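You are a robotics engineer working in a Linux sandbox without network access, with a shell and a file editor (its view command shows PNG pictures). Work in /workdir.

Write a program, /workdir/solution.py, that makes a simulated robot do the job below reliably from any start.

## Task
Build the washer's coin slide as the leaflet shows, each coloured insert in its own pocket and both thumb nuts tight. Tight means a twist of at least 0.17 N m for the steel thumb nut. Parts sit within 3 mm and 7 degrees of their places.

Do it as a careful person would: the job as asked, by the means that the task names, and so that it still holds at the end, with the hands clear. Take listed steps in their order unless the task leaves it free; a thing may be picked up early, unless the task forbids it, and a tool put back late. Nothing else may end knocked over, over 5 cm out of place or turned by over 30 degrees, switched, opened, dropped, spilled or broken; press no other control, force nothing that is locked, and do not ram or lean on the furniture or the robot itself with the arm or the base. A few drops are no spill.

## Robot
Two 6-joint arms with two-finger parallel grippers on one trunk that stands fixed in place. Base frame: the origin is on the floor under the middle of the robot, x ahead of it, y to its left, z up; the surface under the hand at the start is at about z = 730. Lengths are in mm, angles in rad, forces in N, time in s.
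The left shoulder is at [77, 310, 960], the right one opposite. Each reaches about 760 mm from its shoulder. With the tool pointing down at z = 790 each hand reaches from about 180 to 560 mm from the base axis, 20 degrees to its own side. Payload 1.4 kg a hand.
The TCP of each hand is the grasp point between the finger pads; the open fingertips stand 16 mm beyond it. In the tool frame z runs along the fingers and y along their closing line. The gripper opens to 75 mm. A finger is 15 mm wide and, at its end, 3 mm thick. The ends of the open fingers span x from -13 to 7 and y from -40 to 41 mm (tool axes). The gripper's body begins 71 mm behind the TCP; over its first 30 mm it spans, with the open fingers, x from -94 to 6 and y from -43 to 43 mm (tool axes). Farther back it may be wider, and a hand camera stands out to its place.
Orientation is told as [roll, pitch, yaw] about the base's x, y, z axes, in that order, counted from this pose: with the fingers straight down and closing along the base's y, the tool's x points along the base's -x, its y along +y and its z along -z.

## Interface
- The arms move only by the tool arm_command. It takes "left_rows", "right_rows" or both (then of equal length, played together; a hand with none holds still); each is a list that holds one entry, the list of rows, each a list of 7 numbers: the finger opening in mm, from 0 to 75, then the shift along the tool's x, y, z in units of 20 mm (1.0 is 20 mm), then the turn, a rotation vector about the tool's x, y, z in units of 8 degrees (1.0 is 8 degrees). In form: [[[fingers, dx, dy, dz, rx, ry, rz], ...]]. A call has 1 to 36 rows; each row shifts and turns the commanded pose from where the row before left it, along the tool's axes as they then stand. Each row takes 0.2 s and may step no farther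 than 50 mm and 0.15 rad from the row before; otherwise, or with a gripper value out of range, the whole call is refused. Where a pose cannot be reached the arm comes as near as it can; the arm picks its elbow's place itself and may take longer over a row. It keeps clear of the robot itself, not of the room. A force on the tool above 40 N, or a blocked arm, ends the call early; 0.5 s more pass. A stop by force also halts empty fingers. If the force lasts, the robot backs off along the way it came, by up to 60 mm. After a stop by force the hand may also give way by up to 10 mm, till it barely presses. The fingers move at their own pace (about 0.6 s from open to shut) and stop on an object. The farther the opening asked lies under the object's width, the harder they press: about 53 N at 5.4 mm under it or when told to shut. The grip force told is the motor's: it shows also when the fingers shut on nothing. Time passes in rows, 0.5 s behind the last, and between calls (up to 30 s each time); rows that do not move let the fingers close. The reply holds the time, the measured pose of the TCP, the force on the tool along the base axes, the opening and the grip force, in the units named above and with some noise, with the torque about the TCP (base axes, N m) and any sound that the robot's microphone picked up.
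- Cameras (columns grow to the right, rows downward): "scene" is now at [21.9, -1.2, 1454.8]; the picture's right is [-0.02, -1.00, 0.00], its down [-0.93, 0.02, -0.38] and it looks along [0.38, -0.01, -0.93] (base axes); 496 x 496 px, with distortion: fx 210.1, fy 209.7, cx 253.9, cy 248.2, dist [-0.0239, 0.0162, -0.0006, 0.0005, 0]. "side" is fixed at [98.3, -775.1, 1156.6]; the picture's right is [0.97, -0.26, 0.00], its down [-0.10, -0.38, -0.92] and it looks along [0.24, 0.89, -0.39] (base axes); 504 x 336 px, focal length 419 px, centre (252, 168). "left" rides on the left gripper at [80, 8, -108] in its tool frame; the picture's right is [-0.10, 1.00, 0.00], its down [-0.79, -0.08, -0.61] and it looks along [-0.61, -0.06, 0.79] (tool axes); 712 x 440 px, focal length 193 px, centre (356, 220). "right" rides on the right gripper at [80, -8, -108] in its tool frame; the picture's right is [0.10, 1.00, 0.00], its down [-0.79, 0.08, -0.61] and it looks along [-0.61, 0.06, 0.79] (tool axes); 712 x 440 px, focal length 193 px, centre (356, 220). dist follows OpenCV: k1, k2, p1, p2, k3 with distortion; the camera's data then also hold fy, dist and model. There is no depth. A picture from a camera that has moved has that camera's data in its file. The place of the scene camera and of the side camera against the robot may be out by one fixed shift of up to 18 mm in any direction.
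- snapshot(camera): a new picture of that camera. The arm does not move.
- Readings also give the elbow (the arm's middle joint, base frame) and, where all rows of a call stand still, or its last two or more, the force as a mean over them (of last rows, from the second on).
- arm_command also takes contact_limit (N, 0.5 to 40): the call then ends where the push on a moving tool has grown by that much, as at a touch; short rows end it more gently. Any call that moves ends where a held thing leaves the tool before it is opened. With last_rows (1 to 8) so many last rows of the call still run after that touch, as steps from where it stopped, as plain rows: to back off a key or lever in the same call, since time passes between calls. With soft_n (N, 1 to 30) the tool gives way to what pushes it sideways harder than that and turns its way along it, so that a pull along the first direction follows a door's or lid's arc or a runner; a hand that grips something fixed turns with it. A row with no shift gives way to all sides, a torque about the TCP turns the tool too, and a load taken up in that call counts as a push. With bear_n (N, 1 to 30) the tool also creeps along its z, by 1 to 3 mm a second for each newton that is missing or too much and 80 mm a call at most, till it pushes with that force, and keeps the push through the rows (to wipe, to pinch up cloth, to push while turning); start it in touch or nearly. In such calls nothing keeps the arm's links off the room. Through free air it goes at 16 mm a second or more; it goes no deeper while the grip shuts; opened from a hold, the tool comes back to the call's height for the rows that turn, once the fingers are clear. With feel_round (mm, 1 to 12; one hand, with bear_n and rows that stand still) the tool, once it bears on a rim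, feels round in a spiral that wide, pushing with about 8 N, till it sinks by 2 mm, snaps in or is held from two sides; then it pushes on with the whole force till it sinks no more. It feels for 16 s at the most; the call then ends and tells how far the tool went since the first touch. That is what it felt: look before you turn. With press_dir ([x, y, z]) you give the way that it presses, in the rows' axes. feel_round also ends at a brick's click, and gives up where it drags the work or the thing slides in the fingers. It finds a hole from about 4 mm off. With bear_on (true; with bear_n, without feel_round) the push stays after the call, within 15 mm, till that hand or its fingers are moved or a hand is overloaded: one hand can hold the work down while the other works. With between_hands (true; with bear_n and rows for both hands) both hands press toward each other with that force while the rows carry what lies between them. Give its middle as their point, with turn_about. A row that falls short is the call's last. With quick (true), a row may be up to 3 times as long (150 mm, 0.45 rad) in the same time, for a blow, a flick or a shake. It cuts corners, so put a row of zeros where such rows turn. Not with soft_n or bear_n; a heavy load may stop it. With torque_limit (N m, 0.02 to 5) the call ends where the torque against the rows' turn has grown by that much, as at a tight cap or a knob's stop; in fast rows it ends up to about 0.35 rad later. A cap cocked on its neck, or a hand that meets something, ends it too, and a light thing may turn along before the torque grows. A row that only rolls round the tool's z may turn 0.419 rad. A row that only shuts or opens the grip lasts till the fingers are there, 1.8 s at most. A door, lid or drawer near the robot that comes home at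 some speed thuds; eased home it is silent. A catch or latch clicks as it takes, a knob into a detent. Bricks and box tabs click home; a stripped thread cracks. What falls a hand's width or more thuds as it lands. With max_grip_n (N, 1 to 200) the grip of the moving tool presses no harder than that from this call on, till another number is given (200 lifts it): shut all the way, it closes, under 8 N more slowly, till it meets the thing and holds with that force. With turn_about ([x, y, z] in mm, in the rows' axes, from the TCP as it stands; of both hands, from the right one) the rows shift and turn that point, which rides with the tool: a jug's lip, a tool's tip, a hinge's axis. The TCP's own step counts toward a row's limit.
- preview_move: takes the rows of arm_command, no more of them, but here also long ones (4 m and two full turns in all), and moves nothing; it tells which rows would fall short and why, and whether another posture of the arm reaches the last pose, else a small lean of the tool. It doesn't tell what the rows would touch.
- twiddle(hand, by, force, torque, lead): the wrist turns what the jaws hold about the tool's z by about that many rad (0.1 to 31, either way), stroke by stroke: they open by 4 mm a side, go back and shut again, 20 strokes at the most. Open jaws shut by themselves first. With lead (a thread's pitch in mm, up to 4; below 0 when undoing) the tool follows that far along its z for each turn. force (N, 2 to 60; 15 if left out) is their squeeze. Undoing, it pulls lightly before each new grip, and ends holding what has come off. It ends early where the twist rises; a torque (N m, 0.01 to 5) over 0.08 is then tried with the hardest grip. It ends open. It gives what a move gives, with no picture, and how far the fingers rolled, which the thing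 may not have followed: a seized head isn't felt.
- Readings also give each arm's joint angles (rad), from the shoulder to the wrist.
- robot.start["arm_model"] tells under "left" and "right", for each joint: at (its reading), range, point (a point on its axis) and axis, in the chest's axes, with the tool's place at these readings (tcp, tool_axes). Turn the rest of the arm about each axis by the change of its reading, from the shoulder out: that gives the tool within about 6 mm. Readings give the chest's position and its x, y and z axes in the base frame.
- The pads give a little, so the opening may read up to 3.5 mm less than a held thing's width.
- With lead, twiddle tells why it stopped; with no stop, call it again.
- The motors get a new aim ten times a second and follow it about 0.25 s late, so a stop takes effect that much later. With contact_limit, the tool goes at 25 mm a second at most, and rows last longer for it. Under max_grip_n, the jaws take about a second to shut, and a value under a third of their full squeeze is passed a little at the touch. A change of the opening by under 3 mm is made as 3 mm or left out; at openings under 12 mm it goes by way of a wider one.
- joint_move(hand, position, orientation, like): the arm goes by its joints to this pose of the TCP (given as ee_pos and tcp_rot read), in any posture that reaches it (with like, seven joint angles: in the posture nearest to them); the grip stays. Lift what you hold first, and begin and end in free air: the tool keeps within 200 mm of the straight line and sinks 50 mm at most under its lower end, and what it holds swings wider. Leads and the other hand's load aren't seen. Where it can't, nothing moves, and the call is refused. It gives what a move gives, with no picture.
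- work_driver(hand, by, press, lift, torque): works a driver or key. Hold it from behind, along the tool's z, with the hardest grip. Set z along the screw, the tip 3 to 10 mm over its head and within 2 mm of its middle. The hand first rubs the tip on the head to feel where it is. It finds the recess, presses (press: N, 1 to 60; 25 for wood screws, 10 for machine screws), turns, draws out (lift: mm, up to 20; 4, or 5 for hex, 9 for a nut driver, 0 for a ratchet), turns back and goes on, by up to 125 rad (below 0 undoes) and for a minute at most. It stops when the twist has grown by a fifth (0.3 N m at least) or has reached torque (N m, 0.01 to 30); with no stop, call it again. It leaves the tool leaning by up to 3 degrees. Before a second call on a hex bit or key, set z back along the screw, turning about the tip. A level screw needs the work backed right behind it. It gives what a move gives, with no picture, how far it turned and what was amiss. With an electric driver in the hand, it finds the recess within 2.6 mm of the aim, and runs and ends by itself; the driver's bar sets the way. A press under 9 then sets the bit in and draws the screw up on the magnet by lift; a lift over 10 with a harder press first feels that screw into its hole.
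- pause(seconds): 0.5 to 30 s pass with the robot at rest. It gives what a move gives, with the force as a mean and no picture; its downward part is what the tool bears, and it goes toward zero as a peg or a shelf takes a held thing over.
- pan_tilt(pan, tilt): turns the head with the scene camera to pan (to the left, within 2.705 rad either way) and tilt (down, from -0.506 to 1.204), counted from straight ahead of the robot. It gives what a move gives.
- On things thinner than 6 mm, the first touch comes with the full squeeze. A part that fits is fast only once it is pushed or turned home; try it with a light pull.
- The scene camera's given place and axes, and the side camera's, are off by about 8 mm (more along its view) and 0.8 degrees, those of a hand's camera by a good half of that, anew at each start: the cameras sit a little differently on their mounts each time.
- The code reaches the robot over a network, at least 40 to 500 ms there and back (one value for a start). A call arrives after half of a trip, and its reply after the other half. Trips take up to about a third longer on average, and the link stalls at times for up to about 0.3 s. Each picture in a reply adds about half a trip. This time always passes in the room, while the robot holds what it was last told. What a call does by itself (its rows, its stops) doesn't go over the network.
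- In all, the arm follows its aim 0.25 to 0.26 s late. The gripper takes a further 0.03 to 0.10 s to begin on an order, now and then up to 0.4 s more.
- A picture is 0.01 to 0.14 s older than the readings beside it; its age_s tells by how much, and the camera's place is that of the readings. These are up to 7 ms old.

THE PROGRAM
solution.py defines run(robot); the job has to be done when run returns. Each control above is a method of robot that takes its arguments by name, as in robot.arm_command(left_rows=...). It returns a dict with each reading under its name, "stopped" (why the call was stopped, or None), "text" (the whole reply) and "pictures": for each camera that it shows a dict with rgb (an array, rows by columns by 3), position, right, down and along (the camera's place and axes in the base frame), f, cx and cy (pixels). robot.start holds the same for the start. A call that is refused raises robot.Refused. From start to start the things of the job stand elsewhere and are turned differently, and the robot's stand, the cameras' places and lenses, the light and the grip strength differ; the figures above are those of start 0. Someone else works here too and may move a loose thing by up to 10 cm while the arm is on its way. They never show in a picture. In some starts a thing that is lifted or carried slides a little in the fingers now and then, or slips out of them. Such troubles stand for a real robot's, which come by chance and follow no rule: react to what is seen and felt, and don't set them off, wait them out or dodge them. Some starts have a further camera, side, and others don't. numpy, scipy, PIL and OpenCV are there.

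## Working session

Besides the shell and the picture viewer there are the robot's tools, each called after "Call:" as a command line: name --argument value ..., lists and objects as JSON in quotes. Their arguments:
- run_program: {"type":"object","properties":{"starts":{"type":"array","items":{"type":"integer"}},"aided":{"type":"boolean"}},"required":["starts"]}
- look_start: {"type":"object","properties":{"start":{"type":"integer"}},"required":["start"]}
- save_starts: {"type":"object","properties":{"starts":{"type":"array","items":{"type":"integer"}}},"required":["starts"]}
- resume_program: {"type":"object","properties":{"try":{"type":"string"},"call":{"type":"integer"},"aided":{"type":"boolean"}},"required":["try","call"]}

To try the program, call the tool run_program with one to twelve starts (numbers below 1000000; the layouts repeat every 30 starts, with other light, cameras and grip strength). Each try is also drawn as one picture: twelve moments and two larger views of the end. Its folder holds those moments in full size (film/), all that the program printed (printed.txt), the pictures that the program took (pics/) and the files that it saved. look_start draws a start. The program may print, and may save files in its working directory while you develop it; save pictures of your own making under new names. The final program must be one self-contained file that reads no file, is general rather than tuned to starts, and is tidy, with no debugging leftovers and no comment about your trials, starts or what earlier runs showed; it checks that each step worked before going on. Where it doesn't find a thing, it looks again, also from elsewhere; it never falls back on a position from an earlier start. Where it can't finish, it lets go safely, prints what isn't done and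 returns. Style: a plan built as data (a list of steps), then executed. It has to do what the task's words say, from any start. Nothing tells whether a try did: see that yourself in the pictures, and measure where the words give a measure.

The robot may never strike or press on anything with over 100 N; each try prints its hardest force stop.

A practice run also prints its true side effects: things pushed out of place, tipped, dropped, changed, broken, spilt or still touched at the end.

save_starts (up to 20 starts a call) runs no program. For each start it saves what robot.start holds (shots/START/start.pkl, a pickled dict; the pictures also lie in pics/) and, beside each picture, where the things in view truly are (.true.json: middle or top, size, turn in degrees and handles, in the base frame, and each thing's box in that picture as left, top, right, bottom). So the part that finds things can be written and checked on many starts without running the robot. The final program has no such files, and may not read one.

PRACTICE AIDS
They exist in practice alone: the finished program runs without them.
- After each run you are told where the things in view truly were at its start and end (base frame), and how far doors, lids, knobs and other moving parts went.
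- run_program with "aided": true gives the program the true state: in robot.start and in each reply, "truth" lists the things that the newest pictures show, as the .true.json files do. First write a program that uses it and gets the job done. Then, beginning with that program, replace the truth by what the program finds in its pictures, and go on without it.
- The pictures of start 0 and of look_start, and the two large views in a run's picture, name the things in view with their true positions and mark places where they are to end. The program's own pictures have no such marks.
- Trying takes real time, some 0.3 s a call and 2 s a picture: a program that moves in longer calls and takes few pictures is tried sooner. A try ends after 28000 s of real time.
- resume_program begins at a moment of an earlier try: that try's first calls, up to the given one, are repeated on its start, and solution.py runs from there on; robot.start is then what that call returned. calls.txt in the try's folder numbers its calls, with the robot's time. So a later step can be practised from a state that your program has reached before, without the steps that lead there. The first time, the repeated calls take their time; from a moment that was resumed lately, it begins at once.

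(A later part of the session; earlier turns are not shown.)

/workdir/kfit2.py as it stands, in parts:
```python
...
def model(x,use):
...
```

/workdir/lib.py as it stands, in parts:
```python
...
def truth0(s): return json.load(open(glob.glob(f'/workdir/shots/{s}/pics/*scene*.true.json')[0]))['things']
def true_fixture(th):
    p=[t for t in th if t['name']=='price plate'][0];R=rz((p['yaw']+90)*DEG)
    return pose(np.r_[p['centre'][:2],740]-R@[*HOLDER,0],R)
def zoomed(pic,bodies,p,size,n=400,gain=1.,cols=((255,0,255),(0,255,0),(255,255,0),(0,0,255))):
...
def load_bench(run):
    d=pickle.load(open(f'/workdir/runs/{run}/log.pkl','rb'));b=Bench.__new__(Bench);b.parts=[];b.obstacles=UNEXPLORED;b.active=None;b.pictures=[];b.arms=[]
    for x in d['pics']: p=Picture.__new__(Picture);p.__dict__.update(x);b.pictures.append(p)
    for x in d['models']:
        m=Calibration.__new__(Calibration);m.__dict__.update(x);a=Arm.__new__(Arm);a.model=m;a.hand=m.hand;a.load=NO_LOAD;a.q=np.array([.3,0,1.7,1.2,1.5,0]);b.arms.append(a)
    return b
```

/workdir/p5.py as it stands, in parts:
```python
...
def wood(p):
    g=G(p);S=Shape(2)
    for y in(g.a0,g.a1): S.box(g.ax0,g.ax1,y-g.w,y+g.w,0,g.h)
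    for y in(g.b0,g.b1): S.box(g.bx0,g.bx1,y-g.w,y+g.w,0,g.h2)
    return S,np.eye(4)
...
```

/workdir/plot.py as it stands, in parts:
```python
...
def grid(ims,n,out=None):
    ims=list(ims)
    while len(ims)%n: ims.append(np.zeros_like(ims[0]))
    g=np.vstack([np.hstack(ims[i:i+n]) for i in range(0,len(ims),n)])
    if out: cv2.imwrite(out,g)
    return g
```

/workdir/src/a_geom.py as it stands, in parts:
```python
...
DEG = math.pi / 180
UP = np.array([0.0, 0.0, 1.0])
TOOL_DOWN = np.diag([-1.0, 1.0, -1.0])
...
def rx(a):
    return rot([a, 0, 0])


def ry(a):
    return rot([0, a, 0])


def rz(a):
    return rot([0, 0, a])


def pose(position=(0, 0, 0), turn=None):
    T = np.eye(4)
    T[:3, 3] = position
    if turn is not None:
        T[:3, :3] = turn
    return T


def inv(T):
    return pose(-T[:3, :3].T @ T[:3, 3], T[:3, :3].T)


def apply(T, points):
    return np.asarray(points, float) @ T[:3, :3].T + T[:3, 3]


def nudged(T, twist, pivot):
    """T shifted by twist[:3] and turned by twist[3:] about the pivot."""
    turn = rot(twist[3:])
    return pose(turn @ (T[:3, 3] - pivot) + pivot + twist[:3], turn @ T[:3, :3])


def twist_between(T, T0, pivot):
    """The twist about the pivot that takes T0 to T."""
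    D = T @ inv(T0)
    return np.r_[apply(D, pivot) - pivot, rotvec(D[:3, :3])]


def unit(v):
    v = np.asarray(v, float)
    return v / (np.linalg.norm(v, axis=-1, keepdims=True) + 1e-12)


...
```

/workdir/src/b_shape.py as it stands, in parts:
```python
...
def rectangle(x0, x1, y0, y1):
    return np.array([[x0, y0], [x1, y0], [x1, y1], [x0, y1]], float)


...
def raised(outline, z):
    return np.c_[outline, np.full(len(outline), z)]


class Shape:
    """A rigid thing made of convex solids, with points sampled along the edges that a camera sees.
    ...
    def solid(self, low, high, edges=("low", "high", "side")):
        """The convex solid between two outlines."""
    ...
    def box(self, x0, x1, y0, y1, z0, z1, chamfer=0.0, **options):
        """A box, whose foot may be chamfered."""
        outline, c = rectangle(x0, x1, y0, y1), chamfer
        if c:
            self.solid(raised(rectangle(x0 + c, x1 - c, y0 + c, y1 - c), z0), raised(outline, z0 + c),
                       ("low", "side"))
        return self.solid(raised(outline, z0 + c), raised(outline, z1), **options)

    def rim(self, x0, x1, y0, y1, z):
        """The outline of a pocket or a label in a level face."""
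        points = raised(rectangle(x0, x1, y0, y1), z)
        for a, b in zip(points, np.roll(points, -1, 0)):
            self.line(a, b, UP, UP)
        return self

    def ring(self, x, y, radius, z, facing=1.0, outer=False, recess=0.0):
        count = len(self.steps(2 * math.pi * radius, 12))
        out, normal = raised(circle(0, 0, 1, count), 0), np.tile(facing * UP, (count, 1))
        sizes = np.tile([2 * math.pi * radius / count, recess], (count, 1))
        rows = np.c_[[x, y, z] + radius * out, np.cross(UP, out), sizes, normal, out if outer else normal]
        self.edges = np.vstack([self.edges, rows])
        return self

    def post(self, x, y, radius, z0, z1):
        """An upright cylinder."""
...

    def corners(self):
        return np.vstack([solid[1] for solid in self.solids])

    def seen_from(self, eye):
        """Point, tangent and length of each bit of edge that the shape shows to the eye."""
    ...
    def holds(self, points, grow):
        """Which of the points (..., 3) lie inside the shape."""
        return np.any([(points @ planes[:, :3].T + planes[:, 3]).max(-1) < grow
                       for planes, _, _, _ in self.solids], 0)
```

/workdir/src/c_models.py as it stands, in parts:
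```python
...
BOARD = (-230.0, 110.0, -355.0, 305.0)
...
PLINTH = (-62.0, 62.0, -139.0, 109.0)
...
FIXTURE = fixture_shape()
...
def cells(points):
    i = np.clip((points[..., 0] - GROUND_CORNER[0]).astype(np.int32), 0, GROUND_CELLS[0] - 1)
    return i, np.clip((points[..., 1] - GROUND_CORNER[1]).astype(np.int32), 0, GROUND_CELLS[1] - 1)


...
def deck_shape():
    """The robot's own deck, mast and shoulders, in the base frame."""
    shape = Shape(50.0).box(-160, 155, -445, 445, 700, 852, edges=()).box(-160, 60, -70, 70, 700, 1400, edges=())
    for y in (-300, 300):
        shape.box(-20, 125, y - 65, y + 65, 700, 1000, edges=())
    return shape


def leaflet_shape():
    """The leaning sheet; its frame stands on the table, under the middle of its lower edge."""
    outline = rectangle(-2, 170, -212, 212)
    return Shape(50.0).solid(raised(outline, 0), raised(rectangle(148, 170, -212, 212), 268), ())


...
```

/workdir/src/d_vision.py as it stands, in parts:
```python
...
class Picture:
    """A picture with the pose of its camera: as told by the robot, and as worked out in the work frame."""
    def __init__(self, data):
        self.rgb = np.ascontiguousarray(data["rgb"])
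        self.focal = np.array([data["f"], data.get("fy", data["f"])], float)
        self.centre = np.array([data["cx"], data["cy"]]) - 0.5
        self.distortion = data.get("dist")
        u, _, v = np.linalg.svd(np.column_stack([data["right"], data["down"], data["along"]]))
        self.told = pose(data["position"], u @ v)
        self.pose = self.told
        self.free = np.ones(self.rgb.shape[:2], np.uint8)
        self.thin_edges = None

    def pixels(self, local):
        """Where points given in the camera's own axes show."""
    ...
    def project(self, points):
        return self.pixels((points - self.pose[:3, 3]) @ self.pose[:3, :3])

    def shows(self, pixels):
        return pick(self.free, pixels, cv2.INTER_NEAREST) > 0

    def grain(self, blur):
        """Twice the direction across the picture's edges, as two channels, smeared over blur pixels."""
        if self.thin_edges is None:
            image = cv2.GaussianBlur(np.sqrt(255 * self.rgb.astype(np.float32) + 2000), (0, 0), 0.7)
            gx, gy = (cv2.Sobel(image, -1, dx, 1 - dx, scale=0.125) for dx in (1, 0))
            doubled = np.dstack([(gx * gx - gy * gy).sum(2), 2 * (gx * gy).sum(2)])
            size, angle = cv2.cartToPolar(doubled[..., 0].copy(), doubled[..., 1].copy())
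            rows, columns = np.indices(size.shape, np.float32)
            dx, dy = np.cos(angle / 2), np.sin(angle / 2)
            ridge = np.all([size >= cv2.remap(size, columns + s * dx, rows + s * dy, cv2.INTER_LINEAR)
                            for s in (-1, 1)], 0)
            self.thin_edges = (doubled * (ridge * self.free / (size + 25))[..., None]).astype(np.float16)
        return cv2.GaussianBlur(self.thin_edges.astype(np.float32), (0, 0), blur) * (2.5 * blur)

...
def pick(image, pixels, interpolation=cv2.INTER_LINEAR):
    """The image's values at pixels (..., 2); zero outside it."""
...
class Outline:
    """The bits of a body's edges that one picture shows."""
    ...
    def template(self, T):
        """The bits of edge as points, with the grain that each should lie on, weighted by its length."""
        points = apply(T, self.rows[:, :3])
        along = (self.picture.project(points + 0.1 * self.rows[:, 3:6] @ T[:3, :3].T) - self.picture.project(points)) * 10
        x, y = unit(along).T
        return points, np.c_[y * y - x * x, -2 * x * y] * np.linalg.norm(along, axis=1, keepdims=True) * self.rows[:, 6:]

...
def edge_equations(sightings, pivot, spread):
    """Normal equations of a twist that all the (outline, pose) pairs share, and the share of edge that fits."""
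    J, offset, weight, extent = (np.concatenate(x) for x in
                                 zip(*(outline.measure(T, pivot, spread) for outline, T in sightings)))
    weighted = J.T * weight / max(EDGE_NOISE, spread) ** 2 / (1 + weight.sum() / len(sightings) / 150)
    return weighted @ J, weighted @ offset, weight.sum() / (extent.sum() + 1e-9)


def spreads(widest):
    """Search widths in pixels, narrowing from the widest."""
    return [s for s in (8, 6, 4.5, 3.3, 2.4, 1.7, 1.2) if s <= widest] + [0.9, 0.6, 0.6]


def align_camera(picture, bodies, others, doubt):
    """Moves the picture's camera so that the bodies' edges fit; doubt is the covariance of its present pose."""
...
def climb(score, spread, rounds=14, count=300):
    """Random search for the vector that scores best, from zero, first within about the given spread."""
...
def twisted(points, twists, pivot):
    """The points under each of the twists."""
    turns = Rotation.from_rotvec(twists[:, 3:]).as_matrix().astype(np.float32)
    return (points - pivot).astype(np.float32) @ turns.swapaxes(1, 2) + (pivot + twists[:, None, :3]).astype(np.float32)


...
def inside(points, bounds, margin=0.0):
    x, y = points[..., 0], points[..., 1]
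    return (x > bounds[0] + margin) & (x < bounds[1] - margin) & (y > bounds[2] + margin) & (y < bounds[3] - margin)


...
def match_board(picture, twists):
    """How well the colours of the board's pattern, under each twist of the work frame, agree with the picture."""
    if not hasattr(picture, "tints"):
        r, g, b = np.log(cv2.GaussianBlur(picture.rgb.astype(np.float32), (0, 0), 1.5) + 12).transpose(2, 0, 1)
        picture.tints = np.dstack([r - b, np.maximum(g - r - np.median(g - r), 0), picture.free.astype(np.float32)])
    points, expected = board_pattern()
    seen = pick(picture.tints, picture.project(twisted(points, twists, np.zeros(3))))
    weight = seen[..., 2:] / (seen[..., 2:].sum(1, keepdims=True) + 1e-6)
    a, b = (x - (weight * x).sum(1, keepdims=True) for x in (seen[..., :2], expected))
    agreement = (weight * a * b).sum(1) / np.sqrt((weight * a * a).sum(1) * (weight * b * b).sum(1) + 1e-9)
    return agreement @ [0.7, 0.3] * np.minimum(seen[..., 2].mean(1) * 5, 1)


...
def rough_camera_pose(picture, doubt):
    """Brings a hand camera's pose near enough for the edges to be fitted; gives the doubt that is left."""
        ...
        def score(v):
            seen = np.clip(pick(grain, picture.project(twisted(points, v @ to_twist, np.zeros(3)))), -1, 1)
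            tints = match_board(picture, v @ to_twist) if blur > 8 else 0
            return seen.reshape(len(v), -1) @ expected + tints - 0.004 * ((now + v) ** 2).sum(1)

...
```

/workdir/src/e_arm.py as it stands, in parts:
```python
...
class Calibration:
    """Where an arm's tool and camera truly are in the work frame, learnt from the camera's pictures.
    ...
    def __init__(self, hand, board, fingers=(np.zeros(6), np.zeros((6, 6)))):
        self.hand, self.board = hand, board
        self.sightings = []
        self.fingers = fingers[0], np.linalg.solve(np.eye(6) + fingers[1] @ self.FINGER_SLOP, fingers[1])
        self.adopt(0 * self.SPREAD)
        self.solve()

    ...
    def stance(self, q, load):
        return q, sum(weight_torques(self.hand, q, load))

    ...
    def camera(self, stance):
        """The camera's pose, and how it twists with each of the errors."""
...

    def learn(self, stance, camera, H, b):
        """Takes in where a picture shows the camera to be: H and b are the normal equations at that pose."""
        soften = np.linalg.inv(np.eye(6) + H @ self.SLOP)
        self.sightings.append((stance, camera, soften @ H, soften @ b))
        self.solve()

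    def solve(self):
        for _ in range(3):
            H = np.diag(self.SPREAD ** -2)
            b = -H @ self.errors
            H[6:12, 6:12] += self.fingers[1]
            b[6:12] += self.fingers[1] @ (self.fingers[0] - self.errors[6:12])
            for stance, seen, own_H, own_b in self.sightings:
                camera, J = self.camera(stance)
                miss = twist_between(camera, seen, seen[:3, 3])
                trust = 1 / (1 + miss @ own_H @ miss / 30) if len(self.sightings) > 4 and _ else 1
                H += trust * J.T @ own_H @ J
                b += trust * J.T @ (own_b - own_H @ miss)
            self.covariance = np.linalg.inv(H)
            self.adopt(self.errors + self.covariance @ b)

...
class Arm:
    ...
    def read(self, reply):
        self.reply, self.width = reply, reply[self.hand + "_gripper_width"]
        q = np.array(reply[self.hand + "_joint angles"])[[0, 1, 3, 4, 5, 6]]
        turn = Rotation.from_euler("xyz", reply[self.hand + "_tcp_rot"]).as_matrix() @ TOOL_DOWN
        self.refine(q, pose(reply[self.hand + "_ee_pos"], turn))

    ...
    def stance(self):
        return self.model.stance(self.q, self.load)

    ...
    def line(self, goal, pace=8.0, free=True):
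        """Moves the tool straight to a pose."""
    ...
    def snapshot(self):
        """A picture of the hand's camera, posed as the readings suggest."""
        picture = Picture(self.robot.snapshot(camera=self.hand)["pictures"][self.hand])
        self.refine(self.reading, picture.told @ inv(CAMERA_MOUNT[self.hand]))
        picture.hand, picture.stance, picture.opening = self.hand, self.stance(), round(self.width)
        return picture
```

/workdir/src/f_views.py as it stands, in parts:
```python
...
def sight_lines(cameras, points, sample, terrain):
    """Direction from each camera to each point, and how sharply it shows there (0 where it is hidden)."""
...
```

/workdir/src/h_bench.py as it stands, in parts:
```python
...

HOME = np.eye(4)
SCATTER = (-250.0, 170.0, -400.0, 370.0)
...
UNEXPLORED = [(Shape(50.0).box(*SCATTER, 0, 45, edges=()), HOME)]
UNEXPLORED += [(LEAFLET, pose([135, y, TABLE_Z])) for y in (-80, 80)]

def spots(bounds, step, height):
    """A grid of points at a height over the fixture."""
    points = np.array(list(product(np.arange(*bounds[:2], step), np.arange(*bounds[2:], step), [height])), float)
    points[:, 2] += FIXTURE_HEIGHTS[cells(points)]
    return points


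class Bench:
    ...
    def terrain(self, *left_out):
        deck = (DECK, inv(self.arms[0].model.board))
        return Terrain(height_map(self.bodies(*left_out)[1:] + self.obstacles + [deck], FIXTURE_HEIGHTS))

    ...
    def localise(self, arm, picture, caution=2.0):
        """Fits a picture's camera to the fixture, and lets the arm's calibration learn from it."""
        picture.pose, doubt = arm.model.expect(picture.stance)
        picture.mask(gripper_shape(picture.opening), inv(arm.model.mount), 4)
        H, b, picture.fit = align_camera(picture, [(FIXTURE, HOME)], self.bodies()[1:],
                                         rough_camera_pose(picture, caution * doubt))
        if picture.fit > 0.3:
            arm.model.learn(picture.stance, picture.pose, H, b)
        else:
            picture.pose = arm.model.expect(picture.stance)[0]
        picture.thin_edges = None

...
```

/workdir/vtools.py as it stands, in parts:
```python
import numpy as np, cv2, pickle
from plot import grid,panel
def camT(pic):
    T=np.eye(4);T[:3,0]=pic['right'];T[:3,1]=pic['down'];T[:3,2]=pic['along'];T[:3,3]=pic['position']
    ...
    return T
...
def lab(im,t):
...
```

```bash
cd /workdir && cat > src/c_parts.py <<'EOF'


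# ---------------------------------------------------------------- the parts
# A part's frame has its origin under its middle, and z up as it is built in; round parts have z along their axis.

QUARTER = math.pi / 2


class Kind:
    """A sort of part.

    tint: mean and spread of its redness, blueness and brightness against the board's wood.
    rests: the ways in which it lies, each with the range of headings that look different.
    flips: half turns that change nothing. lookalikes: turns that change little. grips: see Grasps."""

    def __init__(self, name, shape, tint, rests, flips=(), lookalikes=(), grips=(), weight=0.0, is_round=False):
        self.name, self.shape, self.tint, self.rests = name, shape, np.reshape(tint, (2, 3)), rests
        self.grips, self.weight, self.is_round = grips, weight, is_round
        self.points = shape.skin()
        self.middle = (self.points.min(0) + self.points.max(0)) / 2
        self.radius = np.linalg.norm(self.points - self.middle, axis=1).max()
        self.lookalikes = [self.about_middle(turn) for turn in lookalikes]
        self.flips = [self.about_middle(turn) for turn in (np.eye(3), *flips)]

    def about_middle(self, turn):
        return pose(self.middle - turn @ self.middle, turn)

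    def likeness(self, tints):
        """From 0 to 1: how well tints (..., 3) agree with the kind's."""
        return 1 / (1 + (((tints - self.tint[0]) / self.tint[1]) ** 2).sum(-1) / 6) ** 2


class Part:
    """One part, where it is, and how sure that is (the covariance of a twist about its middle)."""

    def __init__(self, kind, T, doubt=None, fit=0.0):
        self.kind, self.T, self.doubt, self.fit = kind, T, doubt, fit
        self.resting, self.built_in = True, False

    def body(self):
        return self.kind.shape, self.T

    def middle(self):
        return apply(self.T, self.kind.middle)


def roller_shape():
    return Shape(2.5).post(0, 0, 9, 0, 18).ring(0, 0, 3.7, 18).ring(0, 0, 3.7, 0, -1)


def carrier_shape():
    shape = Shape(3.5).box(-101, 101, -29, 29, 0, 13.7, chamfer=1.7).box(87.8, 101, -23.1, 23.1, 13.7, 34)
    shape.rim(-90.8, -77.1, -7, 7, 13.7).rim(-67, -15, -6.64, 6.64, 13.7)
    for x, y in product((7, 53), (-19, 0, 19)):
        shape.rim(x - 13.5, x + 13.5, y - 4.6, y + 4.6, 13.7)
    return shape


def ratchet_shape():
    shape = Shape(2.5).box(-25.5, 25.5, -6, 6, 0, 18.2, chamfer=1.5, edges=("low", "side"))
    for x in (-25.5, 25.5):
        shape.line(np.array([x, -6, 18.2]), np.array([x, 6, 18.2]), UP, np.array([np.sign(x), 0, 0]))
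    for x in np.arange(-21, 22, 6):
        shape.solid(raised(rectangle(x - 3, x + 3, -6, 6), 19), raised(rectangle(x - 1, x + 1, -6, 6), 21),
                    ("side", "high"))
    return shape


def insert_shape(slotted):
    shape = Shape(2.0).box(-13, 13, -4, 4, 0, 27, chamfer=1.5)
    return shape.rim(-11.5, 11.5, -2, 2, 27) if slotted else shape


def cover_shape():
    shape = Shape(4.0).box(-71, 71, -50, 50, 0, 6).box(-39, 12.8, -8, 8, 6, 26).rim(-35.1, 8.9, -3.05, 3.05, 26)
    return shape.ring(26, 40, 3.75, 6).ring(26, -40, 3.75, 6)


def nut_shape():
    return Shape(2.5).post(0, 0, 7, 0, 5.6).post(0, 0, 12.3, 5.6, 16.3).ring(0, 0, 2.6, 16.3).ring(0, 0, 2.6, 0, -1)


def leaflet_shape():
    """The leaning sheet with its prop; its frame stands on the table, under the middle of its lower edge."""
    low, high = raised(rectangle(0, 170, -210, 210), 0), raised(rectangle(148.5, 170, -210, 210), 257)
    shape, face = Shape(8.0).solid(low, high, ()), np.array([-0.87, 0, 0.5])
    outline = [low[0], low[3], high[3], high[0]]
    for a, b in zip(outline, np.roll(outline, -1, 0)):
        shape.line(a, b, face, face)
    return shape


UPRIGHT, ON_FACE, ON_SIDE = np.eye(3), rx(QUARTER), ry(QUARTER)
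SLAB = dict(rests=[(UPRIGHT, math.pi), (ON_FACE, QUARTER)], lookalikes=[ry(k * QUARTER) for k in (1, 2, 3)])
WIDE = [0.3, 0.3, 0.6]
ROLLER = Kind("guide roller", roller_shape(), [-0.15, 0.3, 0.1] + WIDE, [(UPRIGHT, 0), (ON_SIDE, math.pi)],
              flips=[rx(math.pi)], is_round=True)
CARRIER = Kind("coin carrier", carrier_shape(), [-0.15, 0.2, -0.3] + WIDE, [(UPRIGHT, 2 * math.pi)],
               lookalikes=[rz(math.pi)])
RATCHET = Kind("ratchet bar", ratchet_shape(), [0.1, -0.4, -0.7] + WIDE, [(UPRIGHT, math.pi), (ON_FACE, math.pi)],
               flips=[rz(math.pi)], lookalikes=[rx(math.pi)])
SPRING = Kind("return spring", Shape(2.5).post(0, 0, 7.5, 0, 43), [0.6, 0.2, -0.9] + WIDE, [(ON_SIDE, math.pi)],
              flips=[rx(math.pi)], is_round=True)
YELLOW, BLUE, GREEN, BLACK = (
    Kind(name + " insert", insert_shape(name != "black"), tint, flips=[rz(math.pi)], **SLAB) for name, tint in (
        ("yellow", [0.0, -0.8, 0.0] + WIDE), ("blue", [-0.6, 0.8, -0.6] + WIDE),
        ("green", [-0.8, -0.1, -0.3] + WIDE), ("black", [-0.1, 0.25, -1.1] + WIDE)))
COVER = Kind("chute cover", cover_shape(), [-0.5, 0.6, -0.2] + WIDE, [(UPRIGHT, 2 * math.pi)], lookalikes=[rz(math.pi)])
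NUT = Kind("thumb nut", nut_shape(), [-0.15, 0.2, -0.3] + WIDE,
           [(UPRIGHT, 0), (rx(math.pi), 0), (ON_SIDE, 2 * math.pi), (ry(46.6 * DEG), 2 * math.pi)],
           lookalikes=[rx(math.pi)], is_round=True)
PLATE = Kind("price plate", Shape(2.5).box(-21.5, 21.5, -2.5, 2.5, 0, 42), [-0.1, 0.25, 0.1] + WIDE, **SLAB)
LEAFLET = Kind("leaflet", leaflet_shape(), [-0.1, 0.25, 0.3] + WIDE, [(UPRIGHT, 0)])
EOF
python - <<'EOF'
s=open('/workdir/src/c_models.py').read()
i=s.index('def leaflet_shape');s=s[:i]+'DECK = deck_shape()\n'
open('/workdir/src/c_models.py','w').write(s)
s=open('/workdir/src/b_shape.py').read()
s=s.replace('''    def corners(self):
        return np.vstack([solid[1] for solid in self.solids])
''','''    def skin(self):
        """Points along the edges of all the solids."""
        points = []
        for _, corners, _, _ in self.solids:
            low, high = np.split(corners, 2)
            for a, b in zip(np.vstack([low, high, low]), np.vstack([np.roll(low, 1, 0), np.roll(high, 1, 0), high])):
                points.append(np.linspace(a, b, int(np.linalg.norm(b - a) / (1.5 * self.spacing)) + 2))
        return np.unique(np.vstack(points).round(2), axis=0)
''')
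open('/workdir/src/b_shape.py','w').write(s)
s=open('/workdir/src/h_bench.py').read()
s=s.replace("(LEAFLET, pose(","(LEAFLET.shape, pose(")
s=s.replace("arm.model.learn(picture.stance, picture.pose, H, b)","arm.model.learn(picture, H, b)")
open('/workdir/src/h_bench.py','w').write(s)
s=open('/workdir/src/e_arm.py').read()
s=s.replace("self.sightings = []","self.sightings = {}").replace("def learn(self, stance, camera, H, b):","def learn(self, picture, H, b):").replace("self.sightings.append((stance, camera, soften @ H, soften @ b))","self.sightings[picture.time] = picture.stance, picture.pose, soften @ H, soften @ b").replace("in self.sightings:","in self.sightings.values():")
s=s.replace('''        picture = Picture(self.robot.snapshot(camera=self.hand)["pictures"][self.hand])
''','''        reply = self.robot.snapshot(camera=self.hand)
        picture = Picture(reply["pictures"][self.hand])
''').replace("picture.hand, picture.stance, picture.opening = self.hand, self.stance(), round(self.width)","picture.hand, picture.time = self.hand, reply[\"t\"]\n        picture.stance, picture.opening = self.stance(), round(self.width)")
open('/workdir/src/e_arm.py','w').write(s)
s=open('/workdir/src/d_vision.py').read()
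s=s.replace('''    def grain(self, blur):''','''    def around(self, point, radius):
        """The cut-out that shows a ball about the point, with its scale there in pixels per mm."""
        cut = copy.copy(self)
        corners = self.project(point + radius * np.array(list(product((-1, 1), repeat=3))))
        size = np.array(self.rgb.shape[1::-1])
        low = np.clip(corners.min(0) - 6, 0, size - 12).astype(int)
        high = np.clip(corners.max(0) + 6, low + 12, size).astype(int)
        cut.rgb, cut.free = (np.ascontiguousarray(a[low[1]:high[1], low[0]:high[0]]) for a in (self.rgb, self.free))
        cut.centre, cut.thin_edges = self.centre - low, None
        cut.scale = self.focal[0] / max((point - self.pose[:3, 3]) @ self.pose[:3, 2], 60)
        return cut

    def tints(self, pixels):
        """Redness, blueness and brightness at the pixels, against the board's wood."""
        r, g, b = np.moveaxis(np.log(pick(self.rgb, pixels).astype(np.float32) + 10), -1, 0)
        return np.stack([r - g, b - g, g], -1) - self.wood

    def grain(self, blur):''').replace('''        self.thin_edges = None

    def pixels''','''        self.thin_edges, self.wood = None, np.zeros(3)

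    def pixels''')
s=s.replace('hasattr(picture, "tints")','hasattr(picture, "hues")').replace("picture.tints = np.dstack","picture.hues = np.dstack").replace("pick(picture.tints,","pick(picture.hues,").replace("tints = match_board","hues = match_board").replace("expected + tints -","expected + hues -")
open('/workdir/src/d_vision.py','w').write(s)
EOF
cat > src/g_find.py <<'EOF'


# ---------------------------------------------------------------- finding parts

def best_pictures(pictures, point, terrain, count):
    """The pictures that show a point best, from different sides."""
    lines = [sight_lines(p.pose[None], point[None], p, terrain) for p in pictures]
    directions, sharpness = np.array([d[0, 0] for d, _ in lines]), np.array([s[0, 0] for _, s in lines]) ** 0.6
    chosen = []
    while len(chosen) < count and sharpness.max() > 0:
        k = sharpness.argmax()
        chosen.append(pictures[k])
        sharpness = sharpness * np.minimum(np.linalg.norm(directions - directions[k], axis=1) / 0.6, 1)
    return chosen


def clearance(kind, T, heights):
    points = apply(T, kind.points)
    return (points[:, 2] - heights[cells(points)]).min()


def levelled(kind, T):
    """The nearest pose in which the part could lie on a level surface."""
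    up = T[2, :3]
    if kind.is_round:
        out = unit([up[0] + 1e-9, up[1], 0])
        options = [UP, -UP] + [rest[2, 2] * UP + math.hypot(*rest[2, :2]) * out for rest, _ in kind.rests]
    else:
        options = np.vstack([np.eye(3), -np.eye(3)])
    nearest = T[:3, :3] @ max(options, key=lambda v: v @ up)
    axis = np.cross(nearest, UP)
    return nudged(T, np.r_[0, 0, 0, unit(axis) * math.asin(np.linalg.norm(axis))], apply(T, kind.middle))


class Closeup:
    """What several pictures show around one place; poses of a kind of part are tried against them."""

    def __init__(self, kind, pictures, point, reach, others, heights):
        self.kind, self.point, self.reach, self.heights = kind, point, reach, heights
        self.cuts = [picture.around(point, 0.8 * kind.radius + reach) for picture in pictures]
        self.others = others
        self.grains = {}

    def outlines(self, T):
        outlines = (Outline(cut, self.kind.shape, T, self.others) for cut in self.cuts)
        return [outline for outline in outlines if len(outline.rows) > 3]

    def scorer(self, T, blur, outlines):
        """A function that tells how well the edges fit under twists of the pose T; blur is in mm."""
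        terms, pivot, total = [], apply(T, self.kind.middle), 1e-6
        for outline in outlines:
            cut = outline.picture
            if (cut, blur) not in self.grains:
                self.grains[cut, blur] = np.clip(cut.grain(max(blur * cut.scale, 0.8)), -1, 1)
            points, expected = outline.template(T)
            step = len(points) // 90 + 1
            terms.append((cut, points[::step], step * expected[::step].astype(np.float32).ravel()))
            total += np.linalg.norm(expected, axis=1).sum() / max(outline.share, 0.5) ** 0.5

        def score(twists):
            return sum((pick(self.grains[cut, blur], cut.project(twisted(points, twists, pivot)))
                       .reshape(len(twists), -1) @ expected for cut, points, expected in terms),
                       np.zeros(len(twists))) / total

        return score

    def tint(self, T, outlines):
        middle = apply(T, self.kind.middle)
        return np.median([np.median(o.picture.tints(o.picture.project(0.6 * apply(T, o.rows[:, :3]) + 0.4 * middle)), 0)
                          for o in outlines], 0)

    def sweep(self, rest, headings):
        """The best place and heading for a part that lies in one way."""
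        kind, step = self.kind, max(2.4, self.kind.radius / 12)
        side = np.arange(-self.reach, self.reach + 0.1, step)
        shifts = np.array([[x, y, 0] for x, y in product(side, side) if math.hypot(x, y) < 1.15 * self.reach])
        found = []
        for heading in np.linspace(0, headings, int(headings * kind.radius / (2.6 * step)) + 1, endpoint=False):
            T = pose(self.point, rz(heading) @ rest) @ pose(-kind.middle)
            points = apply(T, kind.points)
            low = points[points[:, 2] < points[:, 2].min() + 3]
            ground = self.heights[cells(low[::len(low) // 24 + 1] + shifts[:, None])] - points[:, 2].min()
            levels = np.c_[ground.max(1), ground.mean(1)].T
            T[2, 3] += levels[1].mean()
            twists = np.zeros((2, len(shifts), 6))
            twists[..., :2], twists[..., 2] = shifts[:, :2], levels - levels[1].mean()
            twists = np.vstack([twists[0], twists[1][levels[0] > levels[1] + 1.5]])
            scores = self.scorer(T, 0.8 * step, self.outlines(T))(twists)
            found.append((scores.max(), pose(twists[scores.argmax(), :3]) @ T))
        return sorted(found, key=lambda x: -x[0])

    def home_in(self, T, spread):
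        """Improves a pose that may be off by about spread mm."""
        while spread > 1.2:
            scale = np.r_[spread, spread, 0.7 * spread, [1.2 * spread / self.kind.radius] * 3]
            score = self.scorer(T, round(0.7 * spread, 1), self.outlines(T))
            step = climb(lambda v: score(v) - 0.003 * ((v / scale) ** 2).sum(1), scale, 7, 100)[0]
            T, spread = nudged(T, step, apply(T, self.kind.middle)), spread / 2.2
        return T

    def align(self, T, doubt, widest=1.7, start=None):
        """Fits the edges; T is the expected pose and doubt its covariance."""
        pivot, prior, found = apply(T, self.kind.middle), np.linalg.inv(doubt), T if start is None else start
        for k, spread in enumerate(spreads(widest)):
            if k % 3 == 0:
                outlines = self.outlines(found)
            if not outlines:
                return Part(self.kind, T, doubt)
            H, b, _ = edge_equations([(outline, found) for outline in outlines], pivot, spread)
            found = nudged(found, np.linalg.solve(H + prior, b - prior @ twist_between(found, T, pivot)), pivot)
        part = Part(self.kind, found, np.linalg.inv(H + prior))
        part.edge_fit, part.tint = self.scorer(found, 0.5, outlines)(np.zeros((1, 6)))[0], self.tint(found, outlines)
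        part.fit = part.edge_fit * self.kind.likeness(part.tint) ** 0.5
        return part

    def rest(self, T):
        """Fits the pose of a part that lies on something, level if the pictures agree."""
        kind = self.kind
        free = self.align(T, np.diag(np.r_[[2.0] * 3, [2.5 / kind.radius] * 3] ** 2))
        level = levelled(kind, free.T)
        level[2, 3] -= clearance(kind, level, self.heights)
        if np.linalg.norm(apply(level, kind.points) - apply(free.T, kind.points), axis=1).max() < 4.5:
            flat = self.align(level, np.diag(np.r_[2, 2, 0.1, np.array([0.1, 0.1, 2.5]) / kind.radius] ** 2))
            if flat.fit > 0.9 * free.fit:
                return flat
        free.fit *= 0.95 / (1 + (max(abs(clearance(kind, free.T, self.heights)) - 2, 0) / 3) ** 2)
        return free

    def either_way(self, part):
        """The part, or the turn of it that fits better."""
        return max([part] + [self.rest(part.T @ turn) for turn in self.kind.lookalikes], key=lambda p: p.fit)

    def search(self):
        """The likeliest pose of a part here."""
        found = sorted((x for rest in self.kind.rests for x in self.sweep(*rest)[:2]), key=lambda x: -x[0])
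        spread = max(2.4, self.kind.radius / 12)
        parts = [self.rest(self.home_in(T, spread)) for score, T in found[:3] if score >= 0.85 * found[0][0]]
        return max(parts, key=lambda part: part.fit, default=Part(self.kind, HOME))


def loose_edges(picture, bodies):
    """How densely the picture shows edges that none of the known bodies accounts for."""
    unexplained = np.ones_like(picture.free)
    for shape, T in bodies:
        rows = shape.seen_from(apply(inv(T), picture.pose[:3, 3]))
        ends = apply(T, rows[:, None, :3] + rows[:, None, 3:6] * rows[:, None, 6:] * [[-0.6], [0.6]])
        ends = ends[((ends - picture.pose[:3, 3]) @ picture.pose[:3, 2]).min(1) > 20]
        cv2.polylines(unexplained, list(np.round(picture.project(ends)).astype(np.int32)), False, 0, 3)
    strength = np.linalg.norm(picture.grain(0.4), axis=2)
    picture.thin_edges = None
    return cv2.GaussianBlur(unexplained * np.clip(2 * strength - 0.4, 0, 1), (0, 0), 4)


class Clues:
    """Colours and loose edges that the pictures show just over the surfaces of a region."""

    STEP = 4.0

    def __init__(self, pictures, bounds, bodies, terrain):
        axes = [np.arange(*bounds[k:k + 2], self.STEP) for k in (0, 2)]
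        points = raised(np.array(list(product(*axes))), 0)
        points[:, 2] = terrain.heights[cells(points)] + 7
        self.points = points.reshape(len(axes[0]), -1, 3)
        self.weights = np.array([sight_lines(p.pose[None], points, p, terrain)[1][0] for p in pictures]) ** 0.6
        self.weights *= (points[:, 2] < 80) / (self.weights.sum(0) + 0.1)
        self.tints = np.array([p.tints(p.project(points)) for p in pictures])
        self.edges = np.sqrt([pick(loose_edges(p, bodies), p.project(points)) for p in pictures])

    def places(self, kind, taken):
        """Where a part of a kind may lie, the likeliest place first."""
        colour, edges = (cv2.GaussianBlur((self.weights * x).sum(0).reshape(self.points.shape[:2]), (0, 0),
                                          kind.radius / 3.5 / self.STEP)
                         for x in (kind.likeness(self.tints), self.edges))
        promise = colour * edges ** 2
        for part in taken:
            promise[part.kind.shape.holds(apply(inv(part.T), self.points), 9)] = 0
        while promise.max() > 0:
            point = self.points.reshape(-1, 3)[promise.argmax()]
            yield point, promise.max()
            promise[np.linalg.norm((self.points - point)[..., :2], axis=2) < max(14, kind.radius / 2)] = 0
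EOF
sed -i 's/^HOME = np.eye(4)$//' src/h_bench.py && sed -i 's/^UP = np.array(\[0.0, 0.0, 1.0\])/UP = np.array([0.0, 0.0, 1.0])\nHOME = np.eye(4)/' src/a_geom.py
cat >> lib.py <<'EOF'
def prep(b):
    for k,p in enumerate(b.pictures):
        p.wood=np.zeros(3);p.__dict__.pop('tints',None);p.time=getattr(p,'time',k)
    pts=spots(BOARD,12,0);pts=pts[~inside(pts,PLINTH,-10)]
    for a in b.arms:
        P=[p for p in b.pictures if p.hand==a.hand]
        if isinstance(a.model.sightings,list):
            old=a.model.sightings;a.model.sightings={p.time:x for p in P for x in old if x[0] is p.stance}
        w=np.median(np.vstack([p.tints(p.project(pts)[p.shows(p.project(pts))]) for p in P]),0)
        for p in P: p.wood=w
        a.wood=w
    return b
KINDS={'coin carrier':CARRIER,'guide roller':ROLLER,'return spring':SPRING,'ratchet bar':RATCHET,'yellow coin insert':YELLOW,'black blank insert':BLACK,'blue coin insert':BLUE,'green coin insert':GREEN,'chute cover':COVER,'price plate':PLATE}
def true_parts(s):
    th=truth0(s);B=true_fixture(th)
    return [(KINDS[t['name']],apply(inv(B),t['centre']),t['yaw']*DEG-math.atan2(B[1,0],B[0,0]),t['tilt']) for t in th]
EOF
cat > t20.py <<'EOF'
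from lib import *
run=sys.argv[1];b=prep(load_bench(run));s=int(run.split('start')[1])
for a in b.arms:
    for p in b.pictures:
        if p.hand==a.hand: b.localise(a,p)
b.obstacles=[];terr=b.terrain();ims=[]
for k,c,yaw,tilt in true_parts(s):
    t=time.time();pt=c+[3,-2,0];P=best_pictures(b.pictures,pt,terr,6)
    cl=Closeup(k,P,pt,max(10,k.radius/3),[(FIXTURE,HOME)],terr.heights);p=cl.either_way(cl.search())
    print(f'{k.name:14s}',p.middle()-c,'tilt',tilt,round(math.acos(np.clip(p.T[2,2],-1,1))/DEG),'fit %.2f %.2f'%(p.edge_fit,p.fit),p.tint,'%.1fs'%(time.time()-t))
    for q in P[:3]: ims.append(lab(zoomed(q,[p.body()],c,k.radius*2.2+10,160),k.name[:12]))
grid(ims,9,'v/a.png')
EOF
python t20.py 014_start8
```

```text
coin carrier   [ 0.41  0.1  -1.19] tilt 0 0 fit 0.55 0.55 [-0.17  0.17 -0.34] 1.9s
guide roller   [ 9.38  9.24 -0.  ] tilt 0 0 fit 0.35 0.34 [-0.17  0.28  0.11] 0.2s
guide roller   [ 1.94  1.38 -0.13] tilt 0 0 fit 0.51 0.50 [-0.17  0.26 -0.06] 0.2s
guide roller   [ 9.26  8.8  -3.1 ] tilt 0 8 fit 0.32 0.20 [-0.12  0.22  0.16] 0.2s
guide roller   [ 4.32 -1.46 -0.19] tilt 90 90 fit 0.29 0.29 [-0.16  0.25 -0.14] 0.3s
return spring  [ 3.05  0.63 -0.23] tilt 0 90 fit 0.47 0.39 [ 0.4   0.02 -0.92] 0.2s
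return spring  [ 2.53 -1.21 -0.65] tilt 0 90 fit 0.46 0.42 [ 0.38  0.18 -0.76] 0.4s
ratchet bar    [-1.22  0.71  0.39] tilt 18 17 fit 0.34 0.32 [ 0.07 -0.46 -0.84] 1.0s
yellow insert  [0.65 1.28 0.3 ] tilt 0 0 fit 0.58 0.15 [ 0.07 -0.8  -0.6 ] 0.5s
black insert   [0.62 0.34 0.46] tilt 0 0 fit 0.29 0.27 [-0.02  0.05 -1.  ] 0.6s
blue insert    [ 0.92 -0.54  0.49] tilt 0 0 fit 0.41 0.27 [-0.22  0.51 -1.01] 0.7s
green insert   [-0.03 -0.07  0.5 ] tilt 0 0 fit 0.53 0.42 [-0.5  -0.21 -0.68] 0.7s
black insert   [-0.59  1.03  0.51] tilt 0 0 fit 0.63 0.60 [-0.04  0.1  -1.06] 0.8s
yellow insert  [ 0.05 -1.04  0.51] tilt 0 0 fit 0.48 0.46 [ 0.05 -0.77 -0.33] 0.8s
chute cover    [ 2.6   1.67 -0.38] tilt 13 13 fit 0.52 0.49 [-0.44  0.55 -0.08] 1.3s
price plate    [-0.41  0.09  0.19] tilt 0 180 fit 0.52 0.04 [-0.02  0.13 -0.28] 0.7s
```

View /workdir/v/a.png

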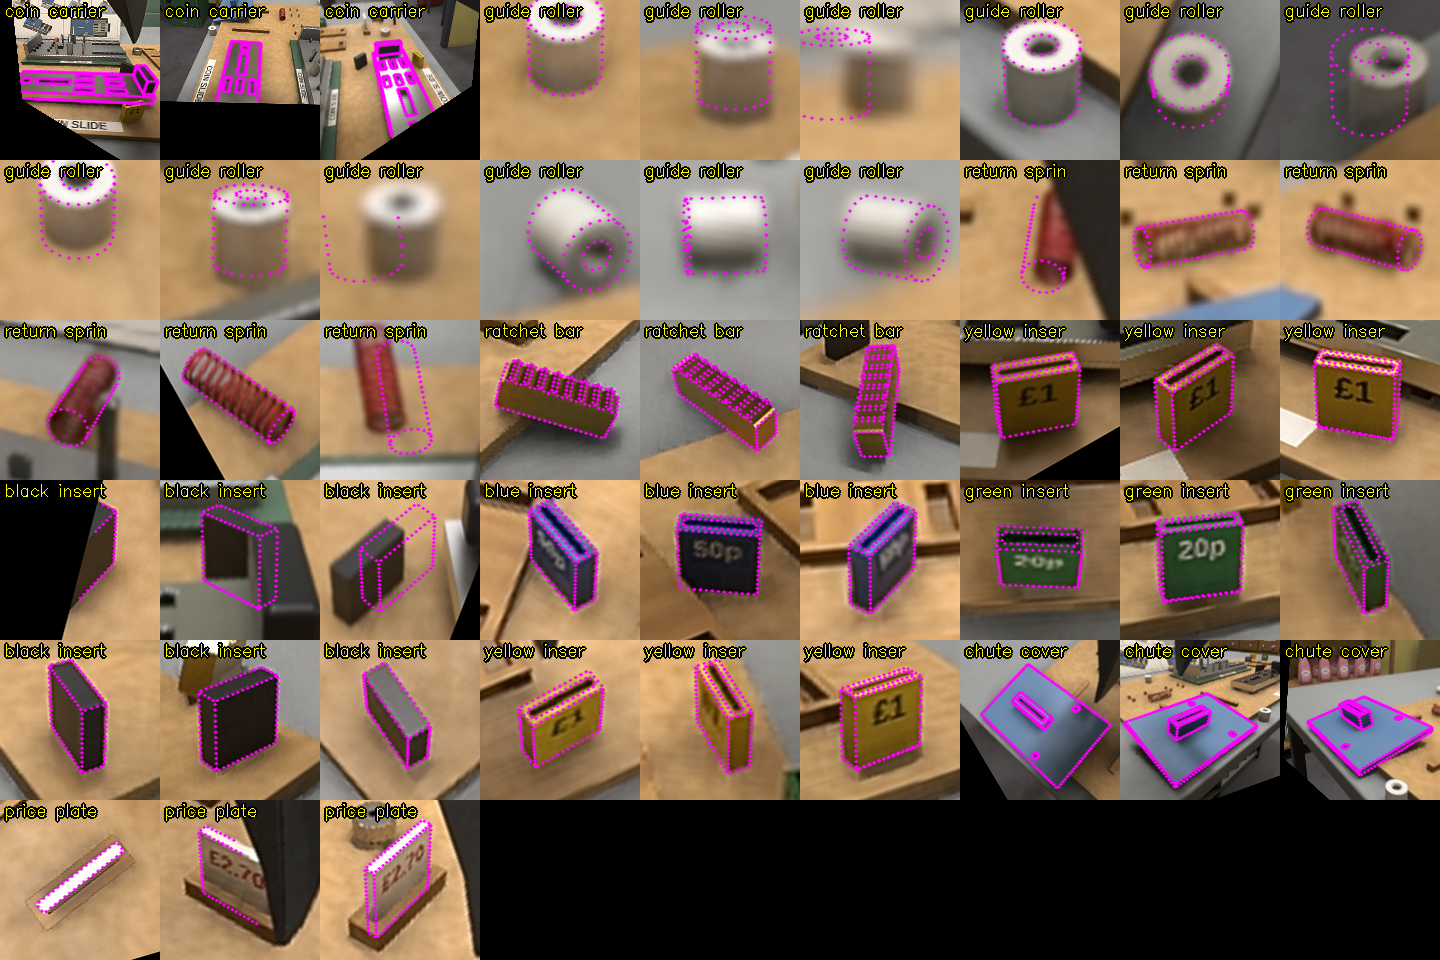

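```bash
cd /workdir && cat > t21.py <<'EOF'
from lib import *
b=prep(load_bench('014_start8'));a=b.arms[0];m=a.model
print(m.errors[:3],m.errors[3:6]/DEG,m.errors[6:9],m.errors[9:12]/DEG,m.errors[12:18]/DEG,m.errors[18:]/m.SPREAD[18:])
P=[p for p in b.pictures if p.hand=='left'];best=[]
for k,p in enumerate(P):
    T0=m.camera(p.stance)[0];R=[]
    for it in range(6):
        p.pose=T0;D=np.diag(np.r_[[8.]*3,[.035]*3]**2)
        H,bb,fit=align_camera(p,[(FIXTURE,HOME)],[],rough_camera_pose(p,D));R.append((fit,p.pose,H))
    R.sort(key=lambda x:-x[0]);t=twist_between(R[0][1],T0,T0[:3,3]);p.pose=R[0][1]
    print(k,p.stance[0],np.array([r[0] for r in R]),t[:3],t[3:]/DEG,'sd',np.sqrt(np.diag(np.linalg.inv(R[0][2])))[:3])
    p.H=R[0][2];p.fit=R[0][0]
m2=Calibration('left',m.board);m2.fingers=m.fingers
for p in P: m2.learn(p,p.H,np.zeros(6))
m=m2;print(m.errors[:3],m.errors[3:6]/DEG,m.errors[6:9],m.errors[9:12]/DEG,m.errors[12:18]/DEG,m.errors[18:]/m.SPREAD[18:])
for p in P:
    t=twist_between(m.camera(p.stance)[0],p.pose,p.pose[:3,3]);print(t[:3],t[3:]/DEG)
EOF
python t21.py
```

```text
[21.87 -9.39 -4.29] [ 0.1  -1.51  0.16] [6.69 7.07 1.26] [-0.12 -0.31 -0.12] [-0.45  0.85  0.04  3.51 -1.59 -2.18] [ 0.    0.46 -0.67  1.16  1.01 -0.  ]
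0 [ 0.18  0.42  1.69  0.48  1.08 -0.69] [0.53 0.53 0.53 0.53 0.53 0.53] [ 1.14 -0.21  0.81] [0.09 0.14 0.11] sd [0.53 0.37 0.55]
1 [ 0.24  0.75  1.06  1.3   1.18 -1.47] [0.59 0.59 0.59 0.59 0.59 0.59] [ 0.65 -0.56  1.73] [0.12 0.18 0.18] sd [0.67 0.45 0.55]
2 [0.32 1.05 0.55 1.13 1.58 0.03] [0.64 0.64 0.64 0.64 0.64 0.64] [-6.1  -7.04 -0.46] [ 0.14  0.34 -0.71] sd [0.71 0.42 0.59]
3 [0.35 0.72 1.22 0.65 2.06 0.69] [0.66 0.66 0.66 0.66 0.66 0.65] [-0.14  0.17 -0.97] [-0.03 -0.1  -0.09] sd [0.49 0.43 0.48]
4 [0.42 0.98 0.72 1.44 2.28 1.57] [0.58 0.58 0.58 0.58 0.58 0.58] [-0.57 -1.01  0.72] [ 0.24  0.15 -0.1 ] sd [0.47 0.41 0.5 ]
5 [0.2  1.09 0.73 1.27 1.6  1.35] [0.58 0.58 0.58 0.58 0.58 0.58] [-4.46 -5.49  0.13] [ 0.36  0.49 -0.46] sd [0.43 0.46 0.25]
6 [0.42 0.81 1.3  0.4  2.08 0.69] [0.55 0.55 0.54 0.54 0.54 0.54] [-0.35 -0.03  0.02] [-0.01  0.02 -0.1 ] sd [0.22 0.17 0.26]
7 [ 0.06  0.4   1.91  0.77  1.57 -0.  ] [0.51 0.51 0.51 0.51 0.5  0.5 ] [-0.28 -1.89  0.31] [ 0.4  -0.16  0.03] sd [0.87 0.6  0.9 ]
8 [-0.66  0.04  2.49  0.06  1.03 -0.78] [0.39 0.39 0.39 0.38 0.31 0.31] [-6.07 -8.86 11.68] [1.52 1.14 1.18] sd [1.05 0.97 1.28]
9 [ 0.23  0.81  1.08  1.21  0.88 -1.53] [0.59 0.59 0.59 0.59 0.59 0.59] [0.11 1.02 1.34] [0.01 0.26 0.23] sd [0.39 0.33 0.46]
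10 [0.63 0.   2.49 0.09 2.13 0.82] [0.51 0.51 0.5  0.5  0.5  0.5 ] [ 0.11 -0.03  0.56] [-0.01  0.09  0.07] sd [0.3  0.72 0.63]
11 [0.86 0.41 1.92 0.82 2.3  1.7 ] [0.52 0.52 0.52 0.52 0.52 0.52] [ 0.46 -0.08  1.58] [0.21 0.21 0.07] sd [0.28 0.55 0.71]
[24.24 -9.51 -3.45] [ 0.1  -1.35  0.12] [7.56 7.19 1.64] [-0.24 -0.4  -0.24] [-0.33  0.39 -0.19  3.8  -1.54 -2.18] [ 0.    0.54 -0.15  0.8   1.23  0.02]
[-0.56 -0.13 -0.66] [-0.07 -0.03 -0.06]
[ 0.28  0.28 -1.04] [-0.08  0.05 -0.19]
[6.5  6.51 1.33] [-0.01 -0.22  0.72]
[ 0.14 -0.92  1.27] [0.14 0.24 0.11]
[0.39 0.08 0.15] [-0.06  0.14  0.1 ]
[4.6  3.71 1.04] [-0.13 -0.11  0.42]
[ 0.4  -0.73  0.3 ] [0.1  0.09 0.13]
[0.4  1.47 1.2 ] [-0.22  0.29 -0.07]
[  7.51   8.1  -11.17] [-1.4  -1.1  -1.13]
[ 0.65 -1.52 -0.86] [ 0.04  0.02 -0.22]
[ 0.36  0.11 -0.28] [ 0.02 -0.09 -0.05]
[-0.47  0.36 -0.51] [-0.07 -0.06 -0.06]
```

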